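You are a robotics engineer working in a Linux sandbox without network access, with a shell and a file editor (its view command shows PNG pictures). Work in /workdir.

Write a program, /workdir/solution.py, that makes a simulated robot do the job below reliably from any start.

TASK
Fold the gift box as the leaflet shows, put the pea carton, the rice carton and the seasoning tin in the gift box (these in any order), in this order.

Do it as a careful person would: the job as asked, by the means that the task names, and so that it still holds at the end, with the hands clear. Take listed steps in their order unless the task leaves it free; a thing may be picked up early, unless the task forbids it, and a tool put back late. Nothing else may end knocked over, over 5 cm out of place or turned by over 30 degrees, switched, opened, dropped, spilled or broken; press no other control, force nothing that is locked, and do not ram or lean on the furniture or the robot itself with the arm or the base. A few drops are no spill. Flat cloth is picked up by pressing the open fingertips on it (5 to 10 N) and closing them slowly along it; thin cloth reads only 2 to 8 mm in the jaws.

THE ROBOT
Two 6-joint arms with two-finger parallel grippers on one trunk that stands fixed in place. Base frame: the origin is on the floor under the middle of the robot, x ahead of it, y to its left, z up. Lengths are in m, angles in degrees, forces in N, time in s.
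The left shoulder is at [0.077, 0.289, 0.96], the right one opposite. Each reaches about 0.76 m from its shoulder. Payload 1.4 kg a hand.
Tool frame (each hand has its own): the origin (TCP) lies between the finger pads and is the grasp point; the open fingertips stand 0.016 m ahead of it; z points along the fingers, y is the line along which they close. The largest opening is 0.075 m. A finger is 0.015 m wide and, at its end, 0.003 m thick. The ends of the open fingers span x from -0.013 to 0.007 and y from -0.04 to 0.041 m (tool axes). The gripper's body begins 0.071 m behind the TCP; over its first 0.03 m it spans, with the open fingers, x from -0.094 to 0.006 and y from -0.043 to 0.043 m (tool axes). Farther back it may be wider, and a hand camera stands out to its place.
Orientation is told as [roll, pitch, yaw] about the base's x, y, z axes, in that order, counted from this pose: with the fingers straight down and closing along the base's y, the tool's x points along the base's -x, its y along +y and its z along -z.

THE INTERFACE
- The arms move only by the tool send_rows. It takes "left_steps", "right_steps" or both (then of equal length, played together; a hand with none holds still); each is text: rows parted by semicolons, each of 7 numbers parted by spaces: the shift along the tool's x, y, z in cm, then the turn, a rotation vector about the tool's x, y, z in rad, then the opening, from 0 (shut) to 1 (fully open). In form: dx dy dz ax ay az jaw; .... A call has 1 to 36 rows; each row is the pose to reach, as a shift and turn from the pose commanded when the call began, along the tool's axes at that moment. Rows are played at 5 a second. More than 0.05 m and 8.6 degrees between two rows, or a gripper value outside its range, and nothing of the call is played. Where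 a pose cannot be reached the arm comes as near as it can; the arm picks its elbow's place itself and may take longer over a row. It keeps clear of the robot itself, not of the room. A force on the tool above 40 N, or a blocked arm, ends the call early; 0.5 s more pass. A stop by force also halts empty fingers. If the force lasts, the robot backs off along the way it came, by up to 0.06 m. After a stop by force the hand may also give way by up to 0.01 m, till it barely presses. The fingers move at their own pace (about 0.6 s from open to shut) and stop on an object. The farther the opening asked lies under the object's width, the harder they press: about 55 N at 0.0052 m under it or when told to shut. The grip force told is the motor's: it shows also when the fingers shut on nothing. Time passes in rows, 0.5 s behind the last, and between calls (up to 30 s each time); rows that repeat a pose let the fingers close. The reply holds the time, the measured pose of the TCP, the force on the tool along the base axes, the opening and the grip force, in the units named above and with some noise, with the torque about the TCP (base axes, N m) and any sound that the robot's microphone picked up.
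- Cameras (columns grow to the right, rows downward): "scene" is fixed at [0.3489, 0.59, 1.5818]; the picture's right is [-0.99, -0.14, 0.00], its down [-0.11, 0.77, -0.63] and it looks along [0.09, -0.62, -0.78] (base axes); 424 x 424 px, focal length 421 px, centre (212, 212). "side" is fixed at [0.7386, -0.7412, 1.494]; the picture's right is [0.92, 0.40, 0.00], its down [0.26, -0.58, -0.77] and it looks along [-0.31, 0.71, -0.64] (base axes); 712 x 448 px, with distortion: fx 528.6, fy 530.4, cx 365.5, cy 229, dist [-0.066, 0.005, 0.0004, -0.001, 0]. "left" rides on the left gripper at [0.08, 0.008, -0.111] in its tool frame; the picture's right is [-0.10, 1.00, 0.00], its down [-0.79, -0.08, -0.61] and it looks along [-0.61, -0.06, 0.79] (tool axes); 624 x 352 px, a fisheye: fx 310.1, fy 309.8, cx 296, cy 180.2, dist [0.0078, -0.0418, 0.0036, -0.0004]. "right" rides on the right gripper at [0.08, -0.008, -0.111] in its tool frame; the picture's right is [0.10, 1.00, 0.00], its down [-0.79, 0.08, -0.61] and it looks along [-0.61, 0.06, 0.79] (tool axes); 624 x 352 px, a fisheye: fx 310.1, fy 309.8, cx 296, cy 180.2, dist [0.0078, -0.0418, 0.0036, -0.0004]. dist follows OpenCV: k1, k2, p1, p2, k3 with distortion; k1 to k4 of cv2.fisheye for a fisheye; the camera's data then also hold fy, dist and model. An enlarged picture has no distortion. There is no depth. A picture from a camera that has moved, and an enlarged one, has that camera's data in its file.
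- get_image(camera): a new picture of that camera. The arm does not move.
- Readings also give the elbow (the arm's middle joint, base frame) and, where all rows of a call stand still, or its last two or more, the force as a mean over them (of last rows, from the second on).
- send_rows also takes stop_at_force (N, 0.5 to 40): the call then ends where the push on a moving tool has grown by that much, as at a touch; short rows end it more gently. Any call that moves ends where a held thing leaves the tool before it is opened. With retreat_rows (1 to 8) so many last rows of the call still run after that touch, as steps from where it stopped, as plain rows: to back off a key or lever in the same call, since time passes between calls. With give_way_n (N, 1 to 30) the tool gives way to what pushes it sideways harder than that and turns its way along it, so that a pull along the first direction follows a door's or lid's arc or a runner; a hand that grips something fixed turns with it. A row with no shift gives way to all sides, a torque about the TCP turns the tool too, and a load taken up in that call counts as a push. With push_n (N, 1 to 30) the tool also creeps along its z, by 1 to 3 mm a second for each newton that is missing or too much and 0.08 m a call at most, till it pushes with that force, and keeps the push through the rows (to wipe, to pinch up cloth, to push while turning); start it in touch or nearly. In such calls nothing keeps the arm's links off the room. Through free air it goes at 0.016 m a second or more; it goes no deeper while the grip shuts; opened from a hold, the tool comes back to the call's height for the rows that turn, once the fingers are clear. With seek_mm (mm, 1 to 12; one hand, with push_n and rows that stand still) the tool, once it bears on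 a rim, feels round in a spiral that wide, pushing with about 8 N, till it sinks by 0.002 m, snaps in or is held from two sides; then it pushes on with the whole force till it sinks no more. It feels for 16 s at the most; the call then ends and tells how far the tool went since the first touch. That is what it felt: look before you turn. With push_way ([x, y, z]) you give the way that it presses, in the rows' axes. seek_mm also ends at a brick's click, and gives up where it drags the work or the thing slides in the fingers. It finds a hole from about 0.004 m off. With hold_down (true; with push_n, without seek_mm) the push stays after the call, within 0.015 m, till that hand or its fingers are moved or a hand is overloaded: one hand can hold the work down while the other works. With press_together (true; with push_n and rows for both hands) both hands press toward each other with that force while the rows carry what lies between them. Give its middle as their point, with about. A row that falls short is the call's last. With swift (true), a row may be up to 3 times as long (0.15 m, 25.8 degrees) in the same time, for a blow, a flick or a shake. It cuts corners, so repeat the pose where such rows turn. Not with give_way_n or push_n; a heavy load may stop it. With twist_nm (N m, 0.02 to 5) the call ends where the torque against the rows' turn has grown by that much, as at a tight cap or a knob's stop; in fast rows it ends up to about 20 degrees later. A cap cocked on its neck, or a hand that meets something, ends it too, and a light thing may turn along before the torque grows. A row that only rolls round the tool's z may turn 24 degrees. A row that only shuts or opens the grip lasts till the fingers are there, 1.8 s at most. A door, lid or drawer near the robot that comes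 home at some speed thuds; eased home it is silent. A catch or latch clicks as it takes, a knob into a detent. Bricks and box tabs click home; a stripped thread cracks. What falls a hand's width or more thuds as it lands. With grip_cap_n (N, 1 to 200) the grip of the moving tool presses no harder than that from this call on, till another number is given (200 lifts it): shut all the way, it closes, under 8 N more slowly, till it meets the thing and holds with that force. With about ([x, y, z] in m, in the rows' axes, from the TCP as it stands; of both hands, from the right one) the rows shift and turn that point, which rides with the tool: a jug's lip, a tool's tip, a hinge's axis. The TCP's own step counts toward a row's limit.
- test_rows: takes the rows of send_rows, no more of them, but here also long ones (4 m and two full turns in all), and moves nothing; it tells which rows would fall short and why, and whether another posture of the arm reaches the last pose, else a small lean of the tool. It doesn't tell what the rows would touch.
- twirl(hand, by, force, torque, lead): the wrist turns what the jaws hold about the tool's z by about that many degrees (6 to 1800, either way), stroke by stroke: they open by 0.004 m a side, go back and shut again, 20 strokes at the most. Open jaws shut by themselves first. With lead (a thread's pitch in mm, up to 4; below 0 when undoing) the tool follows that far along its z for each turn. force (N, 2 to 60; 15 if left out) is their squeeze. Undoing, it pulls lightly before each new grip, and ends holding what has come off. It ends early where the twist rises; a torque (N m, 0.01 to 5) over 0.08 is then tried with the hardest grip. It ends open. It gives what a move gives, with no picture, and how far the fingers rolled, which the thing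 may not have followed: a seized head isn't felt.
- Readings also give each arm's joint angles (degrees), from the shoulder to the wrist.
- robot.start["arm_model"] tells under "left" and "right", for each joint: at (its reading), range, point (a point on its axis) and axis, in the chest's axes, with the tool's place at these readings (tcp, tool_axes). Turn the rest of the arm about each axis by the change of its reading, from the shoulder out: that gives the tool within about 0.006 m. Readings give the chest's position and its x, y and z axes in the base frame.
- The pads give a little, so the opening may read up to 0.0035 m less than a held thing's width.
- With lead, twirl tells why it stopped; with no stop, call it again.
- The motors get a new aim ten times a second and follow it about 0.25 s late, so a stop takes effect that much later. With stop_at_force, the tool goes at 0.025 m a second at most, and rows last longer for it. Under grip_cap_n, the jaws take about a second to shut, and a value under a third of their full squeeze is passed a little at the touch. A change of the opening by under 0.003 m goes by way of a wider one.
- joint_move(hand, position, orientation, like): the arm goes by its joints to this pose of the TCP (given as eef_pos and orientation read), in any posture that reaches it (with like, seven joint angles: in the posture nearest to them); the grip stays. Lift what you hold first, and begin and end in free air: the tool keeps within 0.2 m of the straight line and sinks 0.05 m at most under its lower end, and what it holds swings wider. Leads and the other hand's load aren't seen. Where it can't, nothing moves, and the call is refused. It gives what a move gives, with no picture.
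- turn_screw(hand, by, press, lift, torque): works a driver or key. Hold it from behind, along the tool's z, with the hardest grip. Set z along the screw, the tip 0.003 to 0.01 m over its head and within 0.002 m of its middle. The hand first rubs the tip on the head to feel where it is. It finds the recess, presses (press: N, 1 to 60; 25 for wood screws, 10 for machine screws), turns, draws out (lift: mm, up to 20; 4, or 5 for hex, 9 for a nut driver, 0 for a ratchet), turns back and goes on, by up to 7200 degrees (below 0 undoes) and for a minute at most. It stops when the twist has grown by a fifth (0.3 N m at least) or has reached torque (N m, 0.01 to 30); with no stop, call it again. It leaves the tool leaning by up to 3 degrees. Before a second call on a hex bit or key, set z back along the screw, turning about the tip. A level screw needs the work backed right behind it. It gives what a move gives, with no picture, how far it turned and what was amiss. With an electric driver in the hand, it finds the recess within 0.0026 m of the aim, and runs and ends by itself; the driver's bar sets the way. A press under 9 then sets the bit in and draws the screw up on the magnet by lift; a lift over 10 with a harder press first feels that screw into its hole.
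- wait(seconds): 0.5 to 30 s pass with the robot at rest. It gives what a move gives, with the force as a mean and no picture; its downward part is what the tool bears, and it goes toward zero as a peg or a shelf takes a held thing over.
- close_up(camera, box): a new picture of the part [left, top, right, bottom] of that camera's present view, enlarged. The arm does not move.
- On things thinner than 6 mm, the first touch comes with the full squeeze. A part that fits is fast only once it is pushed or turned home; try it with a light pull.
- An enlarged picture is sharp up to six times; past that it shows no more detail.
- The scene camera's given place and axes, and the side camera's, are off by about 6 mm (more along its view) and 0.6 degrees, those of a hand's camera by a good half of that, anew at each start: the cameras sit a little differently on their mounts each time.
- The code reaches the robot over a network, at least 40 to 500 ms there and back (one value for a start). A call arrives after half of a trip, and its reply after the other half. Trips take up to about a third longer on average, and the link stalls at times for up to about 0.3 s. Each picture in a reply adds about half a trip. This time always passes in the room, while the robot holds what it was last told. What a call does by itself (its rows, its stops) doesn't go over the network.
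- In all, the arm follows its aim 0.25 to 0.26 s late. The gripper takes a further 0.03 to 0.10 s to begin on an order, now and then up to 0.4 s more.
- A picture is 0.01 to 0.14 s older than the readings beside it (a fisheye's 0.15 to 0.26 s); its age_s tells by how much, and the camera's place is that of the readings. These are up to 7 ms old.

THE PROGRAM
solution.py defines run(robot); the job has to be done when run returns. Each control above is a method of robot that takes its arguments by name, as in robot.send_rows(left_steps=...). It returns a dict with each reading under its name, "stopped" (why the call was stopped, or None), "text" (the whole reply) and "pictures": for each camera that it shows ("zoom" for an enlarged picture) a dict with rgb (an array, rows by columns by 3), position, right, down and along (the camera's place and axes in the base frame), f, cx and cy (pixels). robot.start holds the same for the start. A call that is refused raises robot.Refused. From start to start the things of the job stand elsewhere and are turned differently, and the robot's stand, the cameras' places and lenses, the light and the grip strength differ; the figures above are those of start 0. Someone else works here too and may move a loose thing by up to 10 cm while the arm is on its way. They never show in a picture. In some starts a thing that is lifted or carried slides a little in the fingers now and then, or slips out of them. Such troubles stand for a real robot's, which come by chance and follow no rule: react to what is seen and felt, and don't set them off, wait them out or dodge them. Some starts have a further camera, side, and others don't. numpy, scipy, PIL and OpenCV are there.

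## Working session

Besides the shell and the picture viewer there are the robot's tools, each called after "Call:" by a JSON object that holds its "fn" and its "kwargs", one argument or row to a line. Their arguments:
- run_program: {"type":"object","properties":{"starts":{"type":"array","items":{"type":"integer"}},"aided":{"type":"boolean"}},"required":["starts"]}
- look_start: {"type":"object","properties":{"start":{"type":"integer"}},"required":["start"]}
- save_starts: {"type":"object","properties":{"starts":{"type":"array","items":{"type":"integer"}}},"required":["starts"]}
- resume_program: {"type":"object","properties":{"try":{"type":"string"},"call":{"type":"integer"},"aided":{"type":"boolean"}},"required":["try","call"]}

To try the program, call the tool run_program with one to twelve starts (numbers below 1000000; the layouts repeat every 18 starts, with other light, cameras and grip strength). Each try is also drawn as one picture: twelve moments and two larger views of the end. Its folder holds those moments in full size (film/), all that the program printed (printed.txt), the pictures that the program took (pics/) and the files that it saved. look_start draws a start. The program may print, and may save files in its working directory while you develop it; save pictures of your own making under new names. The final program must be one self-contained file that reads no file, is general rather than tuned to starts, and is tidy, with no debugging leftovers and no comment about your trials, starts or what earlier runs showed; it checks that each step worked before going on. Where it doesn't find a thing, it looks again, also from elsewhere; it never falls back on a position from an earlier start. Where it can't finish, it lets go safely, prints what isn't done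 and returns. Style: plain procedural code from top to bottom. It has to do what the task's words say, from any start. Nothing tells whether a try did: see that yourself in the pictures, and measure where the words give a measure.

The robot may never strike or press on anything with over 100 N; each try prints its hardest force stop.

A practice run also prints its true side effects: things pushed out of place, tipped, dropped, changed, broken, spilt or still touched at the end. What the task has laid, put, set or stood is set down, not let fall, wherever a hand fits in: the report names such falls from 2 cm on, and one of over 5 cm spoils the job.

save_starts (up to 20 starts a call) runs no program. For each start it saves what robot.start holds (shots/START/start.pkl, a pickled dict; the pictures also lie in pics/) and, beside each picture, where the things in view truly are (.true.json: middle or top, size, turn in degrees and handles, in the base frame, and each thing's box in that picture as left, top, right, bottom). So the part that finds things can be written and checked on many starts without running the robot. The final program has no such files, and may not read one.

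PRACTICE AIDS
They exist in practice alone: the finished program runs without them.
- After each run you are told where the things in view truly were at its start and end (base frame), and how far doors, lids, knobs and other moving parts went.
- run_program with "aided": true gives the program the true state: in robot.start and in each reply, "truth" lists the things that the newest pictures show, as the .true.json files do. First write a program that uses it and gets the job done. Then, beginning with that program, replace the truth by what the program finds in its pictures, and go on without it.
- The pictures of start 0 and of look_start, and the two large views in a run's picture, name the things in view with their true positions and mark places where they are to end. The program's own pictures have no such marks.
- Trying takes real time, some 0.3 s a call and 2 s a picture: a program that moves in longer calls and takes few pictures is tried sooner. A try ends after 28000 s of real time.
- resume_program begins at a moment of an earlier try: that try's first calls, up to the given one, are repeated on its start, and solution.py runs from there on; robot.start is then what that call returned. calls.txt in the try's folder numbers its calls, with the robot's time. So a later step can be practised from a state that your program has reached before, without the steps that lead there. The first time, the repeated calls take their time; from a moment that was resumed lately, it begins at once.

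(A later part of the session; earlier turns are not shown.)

```bash
cd /workdir; cat src/b_model.py
```

```text
# ---------------------------------------------------------------- the box and how it looks

HALF_WIDTH, HALF_LENGTH, WALL, CARD = 69, 113, 53, 3
EAR_HINGE = 110
SIDES = (1, -1)
WOOD = np.array([0.2, -0.33])                   # the table's tint in white light
CREASES = ([(kind, s) for kind in ('wall', 'end', 'top', 'inner') for s in SIDES]
           + [('ear', s, e) for s in SIDES for e in SIDES])


def rectangle(x0, x1, y0, y1):
    return [(x0, y0), (x1, y0), (x1, y1), (x0, y1)]


def panels(angles):
    """The frame (in the box frame) and the outline of every panel at these crease angles."""
    floor = shift(z=CARD / 2)
    parts = [(floor, rectangle(-HALF_WIDTH, HALF_WIDTH, -HALF_LENGTH, HALF_LENGTH))]
    for s in SIDES:
        wall = floor @ np.diag([s, 1, 1, 1]) @ shift(HALF_WIDTH) @ turn('y', -angles['wall', s])
        parts.append((wall, rectangle(0, WALL, -EAR_HINGE, EAR_HINGE)))
        for e in SIDES:
            ear = wall @ np.diag([1, e, 1, 1]) @ shift(y=EAR_HINGE) @ turn('x', angles['ear', s, e])
            parts.append((ear, [(4.5, 0), (51.6, 0), (49.6, 37), (37, 64), (5, 64)]))
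        end = floor @ np.diag([1, s, 1, 1]) @ shift(y=HALF_LENGTH) @ turn('x', angles['end', s])
        top = end @ shift(y=WALL) @ turn('x', angles['top', s])
        inner = top @ shift(y=7) @ turn('x', angles['inner', s])
        parts += [(end, rectangle(-HALF_WIDTH, HALF_WIDTH, 0, WALL)), (top, rectangle(-66, 66, 0, 7)),
                  (inner, [(-66, 0), (66, 0), (64, 51), (-64, 51)])]
    return [(T, np.array(outline, float)) for T, outline in parts]


def pixels(picture, points):
    """Where points, given in the camera's frame, show in its picture."""
    x, y, z = np.moveaxis(points, -1, 0)
    if picture.get('model') == 'fisheye':
        radius = np.hypot(x, y) + 1e-9
        theta = np.arctan2(radius, z)
        bent = theta * np.polyval([*picture['dist'][::-1], 1], theta ** 2)
        u, v = np.where(theta < 1.3, bent, 9) / radius * np.array([x, y])
    else:
        u, v = np.array([x, y]) / np.maximum(z, 1e-3)
        if 'dist' in picture:
            k1, k2, p1, p2, k3 = picture['dist']
            r2 = np.minimum(u * u + v * v, 3)
            gain = np.polyval([k3, k2, k1, 1], r2)
            u, v = (u * gain + 2 * p1 * u * v + p2 * (r2 + 2 * u * u),
                    v * gain + 2 * p2 * u * v + p1 * (r2 + 2 * v * v))
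    return np.stack([picture['cx'] + picture['f'] * u, picture['cy'] + picture.get('fy', picture['f']) * v], -1) - 0.5


def colours(picture, uv):
    """Smoothed colours at pixel positions (a grid of them); nan outside the picture."""
    uv = np.clip(uv, -9, 9999).astype(np.float32)
    return cv2.remap(picture['smooth'], uv[..., 0], uv[..., 1], cv2.INTER_LINEAR, borderValue=(np.nan,) * 3)


def redness(rgb):
    """About 0.65 on the card and 0 or less on wood and on grey, in sun and shade."""
    return np.log(rgb[..., 0] * rgb[..., 2] / rgb[..., 1] ** 2)


def tint(rgb):
    return np.log(rgb[..., [0, 2]] / rgb[..., 1:2])


def prepare(camera, picture):
    R = rotmat(rotvec(np.array([picture['right'], picture['down'], picture['along']]).T))
    place = frame(R, 1000 * vec(*picture['position'])) @ shift(*S.mount.get(camera, ()))
    smooth = (cv2.GaussianBlur(picture['rgb'].astype(np.float32), (0, 0), 0.7) + 4) * S.gains.get(camera, 1)
    red = smooth[redness(smooth) > 0.5]
    return dict(picture, pose=place, smooth=smooth, card=np.median(red, 0) if len(red) > 200 else vec(160, 60, 60))


def photograph(camera):
    reply = S.robot.get_image(camera=camera)
    dbg_reply(reply)
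    return prepare(camera, reply['pictures'][camera])


def white_balance(picture):
    """The gains that give the table, the warmer half of what shows where it is, its usual colour."""
    x, y = np.meshgrid(np.arange(310, 520, 10), np.arange(-500, 500, 10))
    rgb = colours(picture, pixels(picture, apply(inv(picture['pose']), np.dstack([x, y, 0 * x + S.table]))))
    tints = tint(rgb[redness(rgb) < 0.25])
    warmth = tints[:, 0] - tints[:, 1]
    red, blue = np.exp(WOOD - np.median(tints[warmth >= np.median(warmth)], 0))
    return np.float32([red, 1, blue])


def find_fingertip(picture, uv, side):
    """The pixel of the dark fingertip that is expected near uv; None without a light background."""
    u, v = np.round(uv).astype(int)
    patch = cv2.resize(picture['smooth'][v - 18:v + 44, u - 30:u + 31, 0], None, fx=4, fy=4,
                       interpolation=cv2.INTER_CUBIC)
    row, column = 4 * 54, 4 * (30 + 10 * side)
    dark = np.median(patch[row - 8:row + 8, column - 8:column + 8])
    light = np.median(patch[:40, 60:180])
    labels = cv2.connectedComponents((patch < (dark + light) / 2).astype(np.uint8))[1]
    rows, columns = np.nonzero(labels == labels[row, column])
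    if light < 1.4 * dark or rows.min() < 4:
        return None
    return vec(u - 30, v - 18) + (vec(columns[rows < rows.min() + 12].mean(), rows.min()) + 0.5) / 4 - 0.5


def calibrate_mount(hand):
    """Find how the hand's camera sits from where it sees its own open fingertips."""
    if hand in S.mount:
        return
    picture = photograph(hand)
    tips = apply(inv(picture['pose']) @ measured(hand), [(6.2, 39.4 * side, 16) for side in SIDES])
    seen = [find_fingertip(picture, uv, side) for uv, side in zip(pixels(picture, tips), SIDES)]
    if any(uv is None for uv in seen):
        return
    J = np.array([(pixels(picture, tips - e) - pixels(picture, tips)).ravel() for e in np.eye(3)]).T
    error = (np.array(seen) - pixels(picture, tips)).ravel()
    offset = np.linalg.solve(J.T @ J + np.eye(3) / 30, J.T @ error)
    dbg('mount %s %s %s' % (hand, offset.round(1), (J @ offset - error).round(1)))
    if np.abs(J @ offset - error).max() < 2 and np.linalg.norm(offset) < 18:
        S.mount[hand] = offset


def on_panels(parts, index, local):
    T = np.array([part[0] for part in parts])[index]
    return np.einsum('nij,nj->ni', T[:, :3, :3], local) + T[:, :3, 3]


def hits_card(parts, eye, points):
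    """Whether the rays from the eye through these points meet any panel."""
    hit = np.zeros(len(points), bool)
    for T, outline in parts:
        start = apply(inv(T), eye)
        ray = apply(inv(T), points) - start
        edge = np.roll(outline, -1, 0) - outline
        for z in (-CARD / 2, 0, CARD / 2):
            reach = (z - start[2]) / np.where(abs(ray[:, 2]) < 1e-9, 1e-9, ray[:, 2])
            spot = (start[:2] + reach[:, None] * ray[:, :2])[:, None] - outline
            hit |= (reach > 0) & (edge[:, 0] * spot[..., 1] >= edge[:, 1] * spot[..., 0]).all(1)
    return hit


def silhouette(picture, box, parts):
    """Points of the box's outline in a picture: panel, place on it, pixel, outward normal, weight."""
    view = inv(picture['pose']) @ box
    eye = inv(view)[:3, 3]
    rows = []
    for i, (T, outline) in enumerate(parts):
        own = apply(inv(T), eye)
        for p, q in zip(outline, np.roll(outline, -1, 0)):
            count = max(1, int(np.linalg.norm(q - p) / 5))
            along = (q - p) / np.linalg.norm(q - p)
            out = vec(along[1], -along[0])
            face = -np.sign(own[2] * (out @ (own[:2] - p)))
            rows += [(i, *(p + (k + 0.5) / count * (q - p)), face * CARD / 2, *along, 0, *out, face, np.sign(own[2]))
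                     for k in range(count)]
    rows = np.array(rows)
    index, local = rows[:, 0].astype(int), rows[:, 1:4]
    points = on_panels(parts, index, local)
    along, out = (on_panels(parts, index, local + rows[:, k:k + 3]) - points for k in (4, 7))
    across = np.cross(along, points - eye)
    across *= (np.sign((across * out).sum(1)) / (np.linalg.norm(across, axis=1) + 1e-9))[:, None]
    pixel = np.linalg.norm(points - eye, axis=1, keepdims=True) / picture['f']
    keep = ~hits_card(parts, eye, points + across * pixel) & ~hits_card(parts, eye, points + 4 * across * pixel)
    local[:, 2] = rows[:, 10] * CARD / 2        # the cut edges are brown: the red ends on the near face
    points = on_panels(parts, index, local)
    uv = pixels(picture, apply(view, points))
    tangent = pixels(picture, apply(view, points + along)) - uv
    length = np.linalg.norm(tangent, axis=1) + 1e-9
    normal = tangent[:, ::-1] * [1, -1] / length[:, None]
    normal *= np.sign(((pixels(picture, apply(view, points + across)) - uv) * normal).sum(1))[:, None]
    keep &= (uv > 3).all(1) & (uv < vec(*picture['rgb'].shape[1::-1]) - 4).all(1)
    return index[keep], local[keep], uv[keep], normal[keep], np.minimum(1, 1.25 * length[keep])


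def find_edges(picture, uv, normal, reach):
    """How far along each normal the card's red ends on something lighter; nan where it does not."""
    steps = np.arange(-reach - 4, reach + 4.1)
    rgb = colours(picture, uv[:, None] + steps[None, :, None] * normal[:, None])
    k = np.arange(3, len(steps) - 4)
    inside, outside = (rgb[:, k - 2] + rgb[:, k - 1]) / 2, (rgb[:, k + 2] + rgb[:, k + 3]) / 2
    before, after = ((rgb[:, k + d] - (inside + outside) / 2) @ [1, -2, 1] for d in (0, 1))
    edge = ((redness(inside) > 0.4) & (redness(inside) - redness(outside) > 0.45) & (redness(outside) < 0.3)
            & (outside[..., 1] > 1.15 * inside[..., 1]) & (before >= 0) & (after < 0))
    at = np.where(edge, steps[k] + before / np.where(edge, before - after, 1), np.inf)
    nearest = at[np.arange(len(uv)), np.abs(at).argmin(1)]
    return np.where(np.isfinite(nearest), nearest, np.nan)


def fit_box(picture, box, angles, doubt, loose, pivot):
    """Fit the box's pose (doubt: x, y, z, roll, pitch, yaw) and its loose creases to a picture."""
    view = inv(picture['pose'])
    sigma = np.r_[doubt, list(loose.values())]
    x = np.zeros(len(sigma))

    def state(x):
        T = shift(*x[:3]) @ about(rotmat(np.r_[x[3:5], 0]), pivot) @ box @ turn('z', x[5])
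        return T, {**angles, **{name: angles[name] + change for name, change in zip(loose, x[6:])}}

    for reach in (36, 30, 24, 18, 12, 8, 5, 3, 3):
        T, now = state(x)
        index, local, uv, normal, weight = silhouette(picture, T, panels(now))
        error = find_edges(picture, uv, normal, reach) if len(uv) else np.zeros(0)
        seen = ~np.isnan(error)
        if seen.sum() < 10:
            return None
        index, local, uv, normal, weight, error = (v[seen] for v in (index, local, uv, normal, weight, error))
        J = []
        for nudge in 0.01 * np.eye(len(x)):
            T, now = state(x + nudge)
            moved = pixels(picture, apply(view @ T, on_panels(panels(now), index, local)))
            J.append(((moved - uv) * normal).sum(1) / 0.01)
        J, change, scale = np.transpose(J), np.zeros(len(x)), max(0.5, reach / 6)
        for width in scale * vec(3, 3, 1, 1, 1, 1):
            w = weight / (1 + ((error - J @ change) / width) ** 2) / (3 * scale) ** 2
            H = J.T @ (J * w[:, None]) + np.diag(sigma ** -2.0)
            change = np.linalg.solve(H, J.T @ (w * error) - x / sigma ** 2)
        x += change
    T, now = state(x)
    return SimpleNamespace(box=T, angles=now, matched=(abs(error) < 2).sum(), misfit=misfit(picture, T, panels(now)),
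                           change=x, doubt=np.sqrt(np.diag(inv(H))))


def misfit(picture, box, parts):
    """The area that shows card where the model has none, or wood where it has some, as a share of the card."""
    view = inv(picture['pose']) @ box
    x, y = np.meshgrid(np.arange(-140, 141, 4), np.arange(-240, 241, 4))
    ground = np.dstack([x, y, 0 * x])
    shown = card_evidence(picture, pixels(picture, apply(view, ground)))
    covered = hits_card(parts, inv(view)[:3, 3], ground.reshape(-1, 3)).reshape(x.shape)
    return solid(shown == np.where(covered, -1, 1)).sum() / ((shown == 1).sum() + 1)


def solid(mask):
    """A mask without its specks and thin lines."""
    return cv2.morphologyEx(mask.astype(np.uint8), cv2.MORPH_OPEN, np.ones((3, 3), np.uint8))


def card_evidence(picture, uv):
    """1 where pixels show the card, -1 where they show bare wood, else 0 (it may be hidden there)."""
    rgb = colours(picture, uv)
    red, green, blue = np.moveaxis(rgb / picture['card'], -1, 0)
    return (redness(rgb) > 0.45) * 1.0 - ((redness(rgb) < 0.2) & (green > 1.2) & (red > 0.58 * blue))


def search_box(pictures):
    """The level pose in which the box, folded as it now is, best covers the red in these pictures."""
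    cell, margin = 6, 45
    x, y = np.meshgrid(np.arange(-150, 950, cell), np.arange(-450, 900, cell), indexing='ij')
    points = np.vstack([apply(T, np.c_[0.7 * outline + 0.3 * outline.mean(0), np.zeros(len(outline))])
                        for T, outline in panels(S.angles)]
                       + [[(u, v, CARD) for u in (-60, 0, 60) for v in (-100, -50, 0, 50, 100)]]
                       + [on_panels(panels(S.angles), [i] * 5, np.c_[[46] * 5, np.linspace(-80, 80, 5), [0] * 5])
                          for i in (1, 7)])
    layer = np.round(points[:, 2] / 12).astype(int)
    maps = {k: sum(card_evidence(p, pixels(p, apply(inv(p['pose']), np.dstack([x, y, 0 * x + S.table + 12 * k]))))
                   for p in pictures) for k in set(layer)}
    maps = {k: cv2.GaussianBlur(m, (0, 0), 1.2) for k, m in maps.items()}
    best = (-np.inf, None)
    for direction in heading(S.box) + np.arange(-88, 90, 4):
        steps = np.round(points @ spin('z', direction - 90).T / cell).astype(int)[:, :2] + margin
        score = sum(maps[k][i:i + len(x) - 2 * margin, j:j + x.shape[1] - 2 * margin] for k, (i, j) in zip(layer, steps))
        i, j = np.add(np.unravel_index(score.argmax(), score.shape), margin)
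        if score.max() > best[0]:
            best = (score.max(), level_frame(x[i, j], y[i, j], direction))
    return best[1] if best[0] > 0.3 * len(points) else None


def look(hand, loose={}, guesses=[{}], picture=None, near=None):
    """Measure the box, and with it the hand's own tilt and height error. None if it is not as thought.

    loose tells how unsure some crease angles are; guesses are other angles to begin from."""
    picture = picture or photograph(hand)
    tip = apply(measured(hand), TIP)
    start = about(S.tilt[hand].T, tip) @ shift(z=S.height_error[hand]) @ (S.box if near is None else near)
    fits = [fit_box(picture, start, {**S.angles, **guess}, [15, 15, 5, 2, 2, 5], loose, tip) for guess in guesses]
    fit = max(filter(None, fits), key=lambda fit: fit.matched * (1 - 5 * fit.misfit) + 4 * (fit is fits[0]), default=None)
    dbg_fit(picture, fit, loose)
    if fit is None or fit.matched < 30 or fit.misfit > 0.04:
        return None
    S.tilt[hand] = rotmat(np.degrees(np.cross(fit.box[:3, 2], UP)))
    box = about(S.tilt[hand], tip) @ fit.box
    S.height_error[hand] = box[2, 3] - S.table
    S.box, S.angles = level_frame(*box[:2, 3], heading(box)), fit.angles
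    return fit


def find_box(hand, loose={}, guesses=[{}]):
    """Look for the box afresh, with the fixed cameras too."""
    picture = photograph(hand)
    box = search_box([picture] + [photograph(camera) for camera in S.fixed_cameras])
    return None if box is None else look(hand, loose, guesses, picture, box)


def apart(a, b):
    """How far the ends of the box lie apart in two poses."""
    ends = [(0, HALF_LENGTH * e, 0) for e in SIDES]
    return np.linalg.norm(apply(a, ends) - apply(b, ends), axis=1).max()


def sight(hand, spot, R, loose={}, guesses=[{}]):
    """Hold the hand over this spot of the box and measure the box from there."""
    for lift in (0, 0, 50, 25):
        expected = S.box
        travel(hand, pose(hand, spot + UP * lift, R))
        if (look(hand, loose, guesses) or find_box(hand, loose, guesses)) and apart(expected, S.box) < 40:
            return
    raise Trouble('the box cannot be made out')


def begin(robot):
    S.robot, S.reply = robot, robot.start
    if 'left_eef_pos' not in S.reply: wait(0.5)  # dbg
    S.model = robot.start['arm_model']
    S.chest = 1000 * vec(*S.reply['chest position'])
    S.aim = {hand: measured(hand) for hand in HANDS}
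    S.jaw = dict.fromkeys(HANDS, OPEN)
    S.tilt = dict.fromkeys(HANDS, np.eye(3))
    S.height_error = dict.fromkeys(HANDS, 0.0)
    S.gains, S.mount, S.goods, S.clicks, S.holding = {}, {}, {}, 0, False
    S.angles = dict.fromkeys(CREASES, 0.0)
    S.table = 740.0
    S.box = level_frame(400, 200, 90)
    S.fixed_cameras = [name for name in ('scene', 'side') if name in robot.start['pictures']]
    S.fixed_cameras = ['scene']  # dbg
    for camera, picture in robot.start['pictures'].items():
        S.gains[camera] = white_balance(prepare(camera, picture))
    dbg_reply(robot.start)
```

```bash
cd /workdir; cat src/c_drag.py src/d_walls.py
```

```text
# ---------------------------------------------------------------- sliding the flat blank

def between(start, goal, share):
    return level_frame(*(start[:2, 3] + share * (goal[:2, 3] - start[:2, 3])),
                       heading(start) + share * wrap(heading(goal) - heading(start)))


def drag(hand, goal, load=14, spots=((95, 128), (-95, 128))):
    """Press both fingertips on the flat card, each on a panel of its own, and slide the box to a pose."""
    start = S.box
    grasps = [(vec(x, y * e, CARD), axes(closing)) for x, y in spots for e in SIDES for closing in (90, -90)
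              if apply(goal, (x, y * e, 0))[0] > S.table_edge + 45]
    spot, R = max(grasps, key=lambda grasp: room(hand, *[between(start, goal, share) @ frame(grasp[1], grasp[0] + TIP)
                                                        for share in (0, 0.5, 1)]))
    spread(hand)
    sight(hand, spot + UP * 100, R)
    T = land(hand, spot, R, load)
    spot, R = apply(T, TIP), T[:3, :3]
    start, friction = S.box, 0.3
    count = int(max(np.linalg.norm(goal - start) / 12, abs(wrap(heading(goal) - heading(start))) / 4)) + 1
    for first in range(0, count, 4):
        path = []
        for k in range(first + 1, min(first + 4, count) + 1):
            before = apply(S.box, spot)
            S.box = between(start, goal, k / count)
            ahead = spot - apply(inv(S.box), before)
            path.append(pose(hand, spot, R, TIP, load * (friction * ahead / np.linalg.norm(ahead) - UP)))
        stopped = move(hand, *path)
        dbg('drag', hand)
        lag = apply(in_box(hand), TIP) - spot
        if stopped or np.linalg.norm(lag) > 35:
            break
        S.height_error[hand] += lag[2]
        force = S.reply[hand + '_contact_force']
        friction = np.clip(np.hypot(*force[:2]) / max(force[2], 1), 0.2, 0.5)
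    S.box = S.box @ shift(*lag[:2])
    relax(hand)
    rise(hand, 90)


def survey_table():
    """Find the blank, and how much free table there is between its front edge and the leaflet."""
    hand = 'left'
    for x, y, yaw in ((None,) * 3, (330, 200, 0), (380, 330, -60), (380, 100, 0)):
        if x:
            travel(hand, frame(spin('z', yaw) @ DOWN, (x, y, S.table + 220)))
        calibrate_mount(hand)
        if find_box(hand):
            break
    else:
        raise Trouble('the box is not to be seen')
    extent = np.vstack([apply(S.box @ T, np.c_[outline, 0 * outline[:, 0]]) for T, outline in panels(S.angles)])[:, 0]
    travel(hand, frame(spin('z', 90) @ DOWN, (380, 270, S.table + 220)))
    calibrate_mount(hand)
    look(hand)
    picture = sort_pixels(hand)
    x, y = np.meshgrid(np.arange(100, 720, 5), np.arange(180, 480, 10), indexing='ij')
    uv = pixels(picture, apply(inv(picture['pose']), np.dstack([x, y, 0 * x + S.table]))).astype(np.float32)
    free, grey = (cv2.remap(mask.astype(np.uint8), uv[..., 0], uv[..., 1], cv2.INTER_NEAREST).sum(1)
                  for mask in (picture['wood'] | picture['card'], picture[TIN]))
    blocked = x[grey > 2 + 0.2 * free, 0]
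    S.table_edge = blocked[blocked < extent.min() + 20].max(initial=100)
    leaflet = blocked[blocked > extent.max() - 20].min(initial=720)
    S.turning_spot = (max(min(leaflet - 245, 330), S.table_edge + 60, 275), 305)
    dbg('edge %.0f leaflet %.0f blank %.0f %.0f' % (S.table_edge, leaflet, extent.min(), extent.max())); dbg_good(picture, TIN, None, 0)


# ---------------------------------------------------------------- the long walls

def pinch(hand, edge, closing, side, tilt=42, cap=16, load=25):
    """Crease a flat panel: one finger pins the card behind its hinge, the other draws its edge up."""
    R = axes(closing, -2.3 * side)
    outward = side * axes(closing)[:, 1]
    point = edge + outward * (6 - OPEN / 2) + UP * CARD / 2
    spread(hand)
    land(hand, point, R, load, finger(-side, 0.25 * OPEN))
    width = grip(hand, cap)
    dbg('pinch', hand)
    if width > 50:
        T, pin = in_box(hand), finger(-side, width)
        move(hand, *[pose(hand, apply(T, pin), rotmat(np.cross(outward, UP) * lean) @ T[:3, :3], pin,
                          -3 * outward - load * UP) for lean in np.arange(6, tilt + 1, 6)], rate=8.5)
        dbg('   tilt', hand)
    spread(hand)
    move(hand, measured(hand), shift(z=40) @ measured(hand) @ shift(z=-30), step=15)


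def wall_axes(s, lean):
    """Jaws across a long wall, the hand leaning this far toward the middle of the box."""
    return axes(180, -s * lean)


def along_wall():
    """The place along the walls where the left arm works most freely."""
    return np.clip(max(325, S.table_edge + 45) - S.box[0, 3], -50, 70)


def look_at_wall(s, *guesses):
    """Measure the box from over a low wall, or from its middle, where a high one is not seen edge on."""
    spot = vec(s * 60, along_wall(), 95) if guesses[0] < 45 else vec(0, along_wall(), 115)
    spread('left')
    sight('left', spot, wall_axes(s, 0), {('wall', s): 8, ('wall', -s): 2}, [{('wall', s): angle} for angle in guesses])
    return S.angles['wall', s]


def fold_wall(hand, s, peak):
    """Take a partly raised wall between the jaws, bend it far inward and hold it there till the crease has set."""
    angle, depth = S.angles['wall', s], 16
    first, radius = max(angle, 45), WALL - depth
    hinge = vec(s * HALF_WIDTH, along_wall(), CARD / 2)
    on_wall = lambda a, r: hinge + r * vec(s * cos(a), 0, sin(a))
    bent = lambda a: pose(hand, on_wall(a, radius), wall_axes(s, a - 90), force=-UP * np.interp(a, [45, 90, 138, 156], [0, 3, 8, 24]))
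    edge, R, at = on_wall(angle, WALL), wall_axes(s, first - 90), TIP + vec(0, -s * 7, -depth)
    travel(hand, pose(hand, edge, R, at + UP * 60))
    arrive(hand, pose(hand, edge, R, at + UP * (depth + 10)), jaw=30)
    move(hand, pose(hand, edge, R, at), step=8)
    dbg('astride', hand)
    move(hand, bent(first), jaw=0, step=5, rest=3, grip_cap_n=200)
    dbg('gripped', hand)
    if not 1 < opening(hand) < 6:
        raise Trouble('the left hand missed the wall')
    angles = np.linspace(first, peak, int((peak - first) / 5) + 2)
    move(hand, *map(bent, angles), rate=8.5)
    dbg('over', hand)
    wait(7)
    dbg('held', hand)
    move(hand, *map(bent, np.linspace(peak, sprung(peak), 12)), rate=8.5)
    spread(hand, 30)
    move(hand, measured(hand) @ shift(z=-50))
    S.angles['wall', s] = sprung(peak)
    for e in SIDES:
        S.angles['ear', s, e] = np.interp(peak, [140, 153], [0, -20])


def sprung(peak):
    """The angle to which a crease springs back after it was held at this one."""
    return 0.57 * peak


def lay_lengthwise():
    """Bring the box to point away from the robot, so that the hand can lean far across it."""
    for _ in range(6):
        goal = level_frame(*S.turning_spot, 180 * round(heading(S.box) / 180))
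        if np.linalg.norm(goal[:2, 3] - S.box[:2, 3]) < 30 and abs(wrap(heading(goal) - heading(S.box))) < 15:
            if abs(wrap(heading(S.box))) > 90:
                swap_ends()
            return
        if max(S.angles['wall', s] for s in SIDES) > 60:
            carry(goal)
        else:
            drag('left', goal)
        spread('left')
        sight('left', vec(0, 0, 150), S.box[:3, :3].T @ spin('z', -60) @ DOWN)
    raise Trouble('the blank does not slide into place')


def raise_wall(s, peak):
    guesses = [S.angles['wall', s], 25, 55]
    for _ in range(7):
        lay_lengthwise()
        angle = look_at_wall(s, *guesses)
        if angle > 70:
            return
        if angle < 14:
            pinch('left', vec(s * (HALF_WIDTH + WALL * cos(angle)), along_wall(), 0), 180, -s)
            guesses = [20, 5, 35]
        else:
            fold_wall('left', s, peak)
            guesses = [sprung(peak), 55, 25]
    raise Trouble('a long wall does not stay up')
```

```bash
cd /workdir; cat src/e_ends.py
```

```text
# ---------------------------------------------------------------- moving the box by a wall

def swap_ends():
    """Count the box's sides and ends from the other end."""
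    S.box = S.box @ turn('z', 180)
    S.angles = {(name[0], *(-side for side in name[1:])): angle for name, angle in S.angles.items()}


def take_wall(hand, s, along, R, height=28):
    point = vec(s * (HALF_WIDTH + height / np.tan(np.radians(S.angles['wall', s]))), along, height)
    travel(hand, pose(hand, point, R, TIP + UP * 70))
    move(hand, pose(hand, point, R, TIP + UP * 35), jaw=50)
    arrive(hand, pose(hand, point, R), step=12)
    width = grip(hand)
    dbg('take', hand)
    if not 1 < width < 6:
        raise Trouble('the %s hand missed the wall' % hand)


def let_go(hand, width=30):
    relax(hand)
    spread(hand, width)
    move(hand, S.aim[hand] @ shift(z=-70))


def carry(goal):
    """Slide the box to a pose by one long wall, turning it where its flaps have room."""
    hand = 'left'
    release()

    def path(twist):
        stops = [S.box, goal]
        if abs(twist) > 60:
            stops[1:1] = [level_frame(*S.turning_spot, heading(S.box) + share * twist) for share in (0.25, 0.5, 0.75)]
        return [between(start, end, share) for start, end in zip(stops, stops[1:])
                for share in np.linspace(0, 1, int(abs(wrap(heading(end) - heading(start))) / 7) + 2)[1:]]

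    def space(s, R, twist):
        return room(hand, *[box @ frame(R, (s * HALF_WIDTH, 0, 45)) for box in [S.box, *path(twist)[::-4]]])

    twist = wrap(heading(goal) - heading(S.box))
    s, R, twist = max([(s, axes(closing), way) for s in SIDES if S.angles['wall', s] > 60 for closing in (0, 180)
                       for way in (twist, twist - 360 * np.sign(twist)) if abs(way) < 200], key=lambda way: space(*way))
    dbg('carry s %d twist %.0f room %.0f' % (s, twist, space(s, R, twist)))
    spread(hand)
    sight(hand, vec(0, 0, 120), R, {('wall', side): 5 for side in SIDES})
    take_wall(hand, s, 0, R)
    held = inv(S.box) @ S.aim[hand]
    move(hand, *[box @ held for box in path(twist)], step=18)
    arrive(hand, S.aim[hand])
    S.box = goal
    dbg('carried', hand)
    let_go(hand)


def hold():
    """At the bench the right hand takes the near wall and keeps the box down, for the left to work on its far end."""
    for _ in range(3):
        if S.holding:
            return
        if apart(S.box, S.bench) > 40:
            carry(S.bench)
        travel('left', pose('left', vec(0, 200, 150), axes(90)))
        spread('right')
        sight('right', vec(-30, -200, 135), axes(180), {('wall', s): 5 for s in SIDES})
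        if apart(S.box, S.bench) > 40:
            park('right')
            continue
        take_wall('right', -1, -55, axes(180, 0, -30))
        press('right', TIP, 8)
        dbg('held', 'right')
        S.holding = True
    if not S.holding:
        raise Trouble('the box does not stay where it is put')


def park(hand):
    x, y, yaw = {'left': (330, 430, 0), 'right': (320, -300, 0)}[hand]
    travel(hand, frame(spin('z', yaw) @ DOWN, (x, y, S.table + 220)))


def release():
    if S.holding:
        S.holding = False
        let_go('right')
        park('right')


# ---------------------------------------------------------------- the ears and the ends

SWEEP_DOWN = ((195, 33, 8, 52, 4), (220, 35, 0, 46, 4), (235, 38, 0, 40, 3))     # angle, radius, lean, jaws, push


def look_at_ears():
    """Measure the far ears from beyond them, where they stand out against the table unless they are in."""
    ears = [('ear', s, 1) for s in SIDES]
    guesses = [{}] + [{ear: angle} for ear in ears for angle in (75, 0) if abs(angle - S.angles[ear]) > 30]
    loose = {**{ear: 6 for ear in ears if S.angles[ear] < 80}, **{('wall', s): 2 for s in SIDES}}
    spread('left')
    sight('left', vec(0, 165, 120), axes(0), loose, guesses)


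def fold_ear(s):
    """Take an ear between the jaws, swing it in as far as it goes and hold it there till the crease has set."""
    hand, lever, height = 'left', 42, 31
    angle = S.angles['ear', s, 1]
    first, hinge = max(angle, 5), vec(s * HALF_WIDTH, EAR_HINGE, height)
    R = lambda a: axes(90 - 90 * s + s * min(a, 163))
    swung = lambda a: pose(hand, hinge + lever * vec(-s * sin(a), cos(a), 0), R(a))
    lean = s * height / np.tan(np.radians(S.angles['wall', s]))
    spot = hinge + vec(lean - s * lever * sin(angle), lever * cos(angle), 0)
    travel(hand, pose(hand, spot + UP * 60, R(first)))
    move(hand, pose(hand, spot + UP * 35, R(first)), jaw=50)
    arrive(hand, pose(hand, spot, R(first)), step=12)
    move(hand, swung(first), jaw=0, step=5, rest=3, grip_cap_n=200)
    dbg('ear', hand)
    if opening(hand) > 1:
        move(hand, *map(swung, np.linspace(first, 178, int((178 - first) / 6.5) + 2)))
        wait(6)
        dbg('ear over', hand, 'right')
    if opening(hand) > 1:
        move(hand, *map(swung, np.linspace(170, 90, 13)))
        S.angles['ear', s, 1] = 90
    else:
        S.angles['ear', s, 1] = min(angle + 40, 75)
    spread(hand, 25)
    rise(hand, 70)


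def fold_ears():
    hold()
    for _ in range(7):
        look_at_ears()
        out = [s for s in SIDES if S.angles['ear', s, 1] < 80]
        if not out:
            return
        fold_ear(out[0])
    raise Trouble('an ear does not stay in')


def at_flap(side, y, z, lean, width=0, force=(0, 0)):
    """The left hand's command with one fingertip (-1 the inner, 1 the outer) here, pushing inward and down."""
    return pose('left', vec(0, y, z), axes(90, -lean, -max(0, lean - 25)), finger(side, width), -vec(0, *force))


def push_upright(side, width, stages):
    """Swing the outer end wall up against the ears; where it stops tells where the end of the box is."""
    move('left', *[at_flap(side, HALF_LENGTH + r * cos(a), r * sin(a), lean, width, (push, 0))
                   for a, r, lean, push in stages], step=10, rest=1)
    dbg('upright', 'left')
    offset = apply(in_box('left'), finger(side, width))[1] - (HALF_LENGTH + (4.5 if side < 0 else 1.5))
    if abs(offset) > 25:
        raise Trouble('the end flap does not come upright')
    S.box = S.box @ shift(y=offset)


def sweep_over(stages):
    """Lead the inner wall round the top of the outer one with the inner finger, the jaws coming astride."""
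    move('left', *[at_flap(-1, EAR_HINGE + r * cos(a), 56 + r * sin(a), lean, width, (push * sin(a), -push * cos(a)))
                   for a, r, lean, width, push in stages], jaw=[stage[3] for stage in stages], step=6)
    dbg('swept', 'left')


def lift_flap():
    """Tip the box up to get the shut fingers under the straight flap, raise it and bend it over."""
    hand = 'left'
    spread(hand, 0)
    travel(hand, at_flap(-1, 255, 50, 42))
    move(hand, at_flap(-1, 250, 12, 42), step=15)
    down, held = measured('right'), S.aim['right']
    move('right', down, shift(z=16) @ about(rotmat(8 * S.box[:3, 0]), apply(down, TIP)) @ down, step=12, rest=1)
    dbg('lifted', hand, 'right')
    move(hand, at_flap(-1, 204, 12, 42), step=12)
    dbg('under', hand, 'right')
    move('right', down, held, step=12)
    dbg('lowered', hand, 'right')
    push_upright(-1, 0, ((20, 80, 42, 2), (35, 72, 40, 2), (50, 62, 35, 3), (70, 50, 22, 4), (84, 42, 10, 7)))
    move(hand, at_flap(-1, 118, 55, 10, force=(4, 0)), at_flap(-1, 114, 75, 12, force=(3, 0)), step=8)
    dbg('up', hand)
    sweep_over(((105, 33, 15, 0, 3), (125, 33, 18, 0, 3.5), (145, 33, 20, 55, 4), (170, 33, 15, 55, 4), *SWEEP_DOWN))


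def catch_flap():
    """Take a flap that has been rolled but has sprung open between the jaws."""
    hand, width = 'left', 62
    spread(hand, width)
    start = at_flap(1, 178, 20, 42, width)
    travel(hand, start @ shift(z=-60))
    move(hand, start, step=12)
    push_upright(1, width, ((35, 44, 42, 1), (50, 43, 42, 2), (70, 42, 38, 4), (86, 40, 32, 7)))
    sweep_over(((175, 42, 22, 55, 3), *SWEEP_DOWN))


def lock_end():
    """Squeeze the double wall low down, and slide the pads down it to take the tabs into their slots."""
    hand = 'left'
    for height in (13, 9, 17):
        move(hand, at_flap(-1, 92, height + 4, 0, 36, (0, 2)), at_flap(-1, 95, height, 0, 30, (0, 2)),
             jaw=[36, 30], step=5, rest=1, grip_cap_n=200)
        dbg('low', hand)
        width = grip(hand)
        dbg('squeezed', hand)
        if not 7 < width < 18:
            raise Trouble('the jaws are not round the double wall')
        S.box = S.box @ shift(y=apply(in_box(hand), TIP)[1] - (HALF_LENGTH + 1.5 - width / 2))
        if width < 11:
            move(hand, at_flap(-1, 109.5, height, 0, force=(0, 24)), jaw=0, step=5, rest=2, grip_cap_n=12)
            dbg('pushed', hand)
            move(hand, rest=4, grip_cap_n=8)
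            relax(hand)
        if S.clicks:
            break
    spread(hand, 30)
    dbg('open', hand)
    rise(hand, 90)


def seat_end():
    """Press the top of the double wall with both fingertips, over the tabs."""
    hand, R, at = 'left', axes(0), TIP - vec(3, 0, 0)
    travel(hand, pose(hand, vec(0, 108, 85), R, at))
    arrive(hand, pose(hand, vec(0, 108, 66), R, at), jaw=70)
    move(hand, *[pose(hand, vec(0, 108, 56), R, at, -UP * force) for force in (4, 10, 16, 20)], step=4, rest=1)
    dbg('top', hand)
    relax(hand)
    rise(hand, 60)


def close_end():
    """Roll the end wall over the ears till both its tabs have clicked home."""
    folds = [(kind, 1) for kind in ('end', 'top', 'inner')]
    shapes = [dict(zip(folds, angles)) for angles in ((0, 0, 0), (45, 10, 5), (50, 45, 55), (90, 87, 93))]
    for tries_left in (3, 2, 1, 0):
        hold()
        spread('left')
        sight('left', vec(-30, 125, 130), axes(90), {fold: 5 for fold in folds}, shapes if S.clicks else shapes[:3])
        if S.angles['end', 1] > 75 and S.clicks >= min(2, tries_left):
            S.angles.update(shapes[-1])
            S.clicks = 0
            return
        if not tries_left:
            raise Trouble('the tabs of an end wall have not clicked home')
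        if S.angles['inner', 1] < 30:
            lift_flap()
        else:
            catch_flap()
        S.angles.update({('ear', s, 1): 90 for s in SIDES})
        lock_end()
        if S.clicks:
            seat_end()
```

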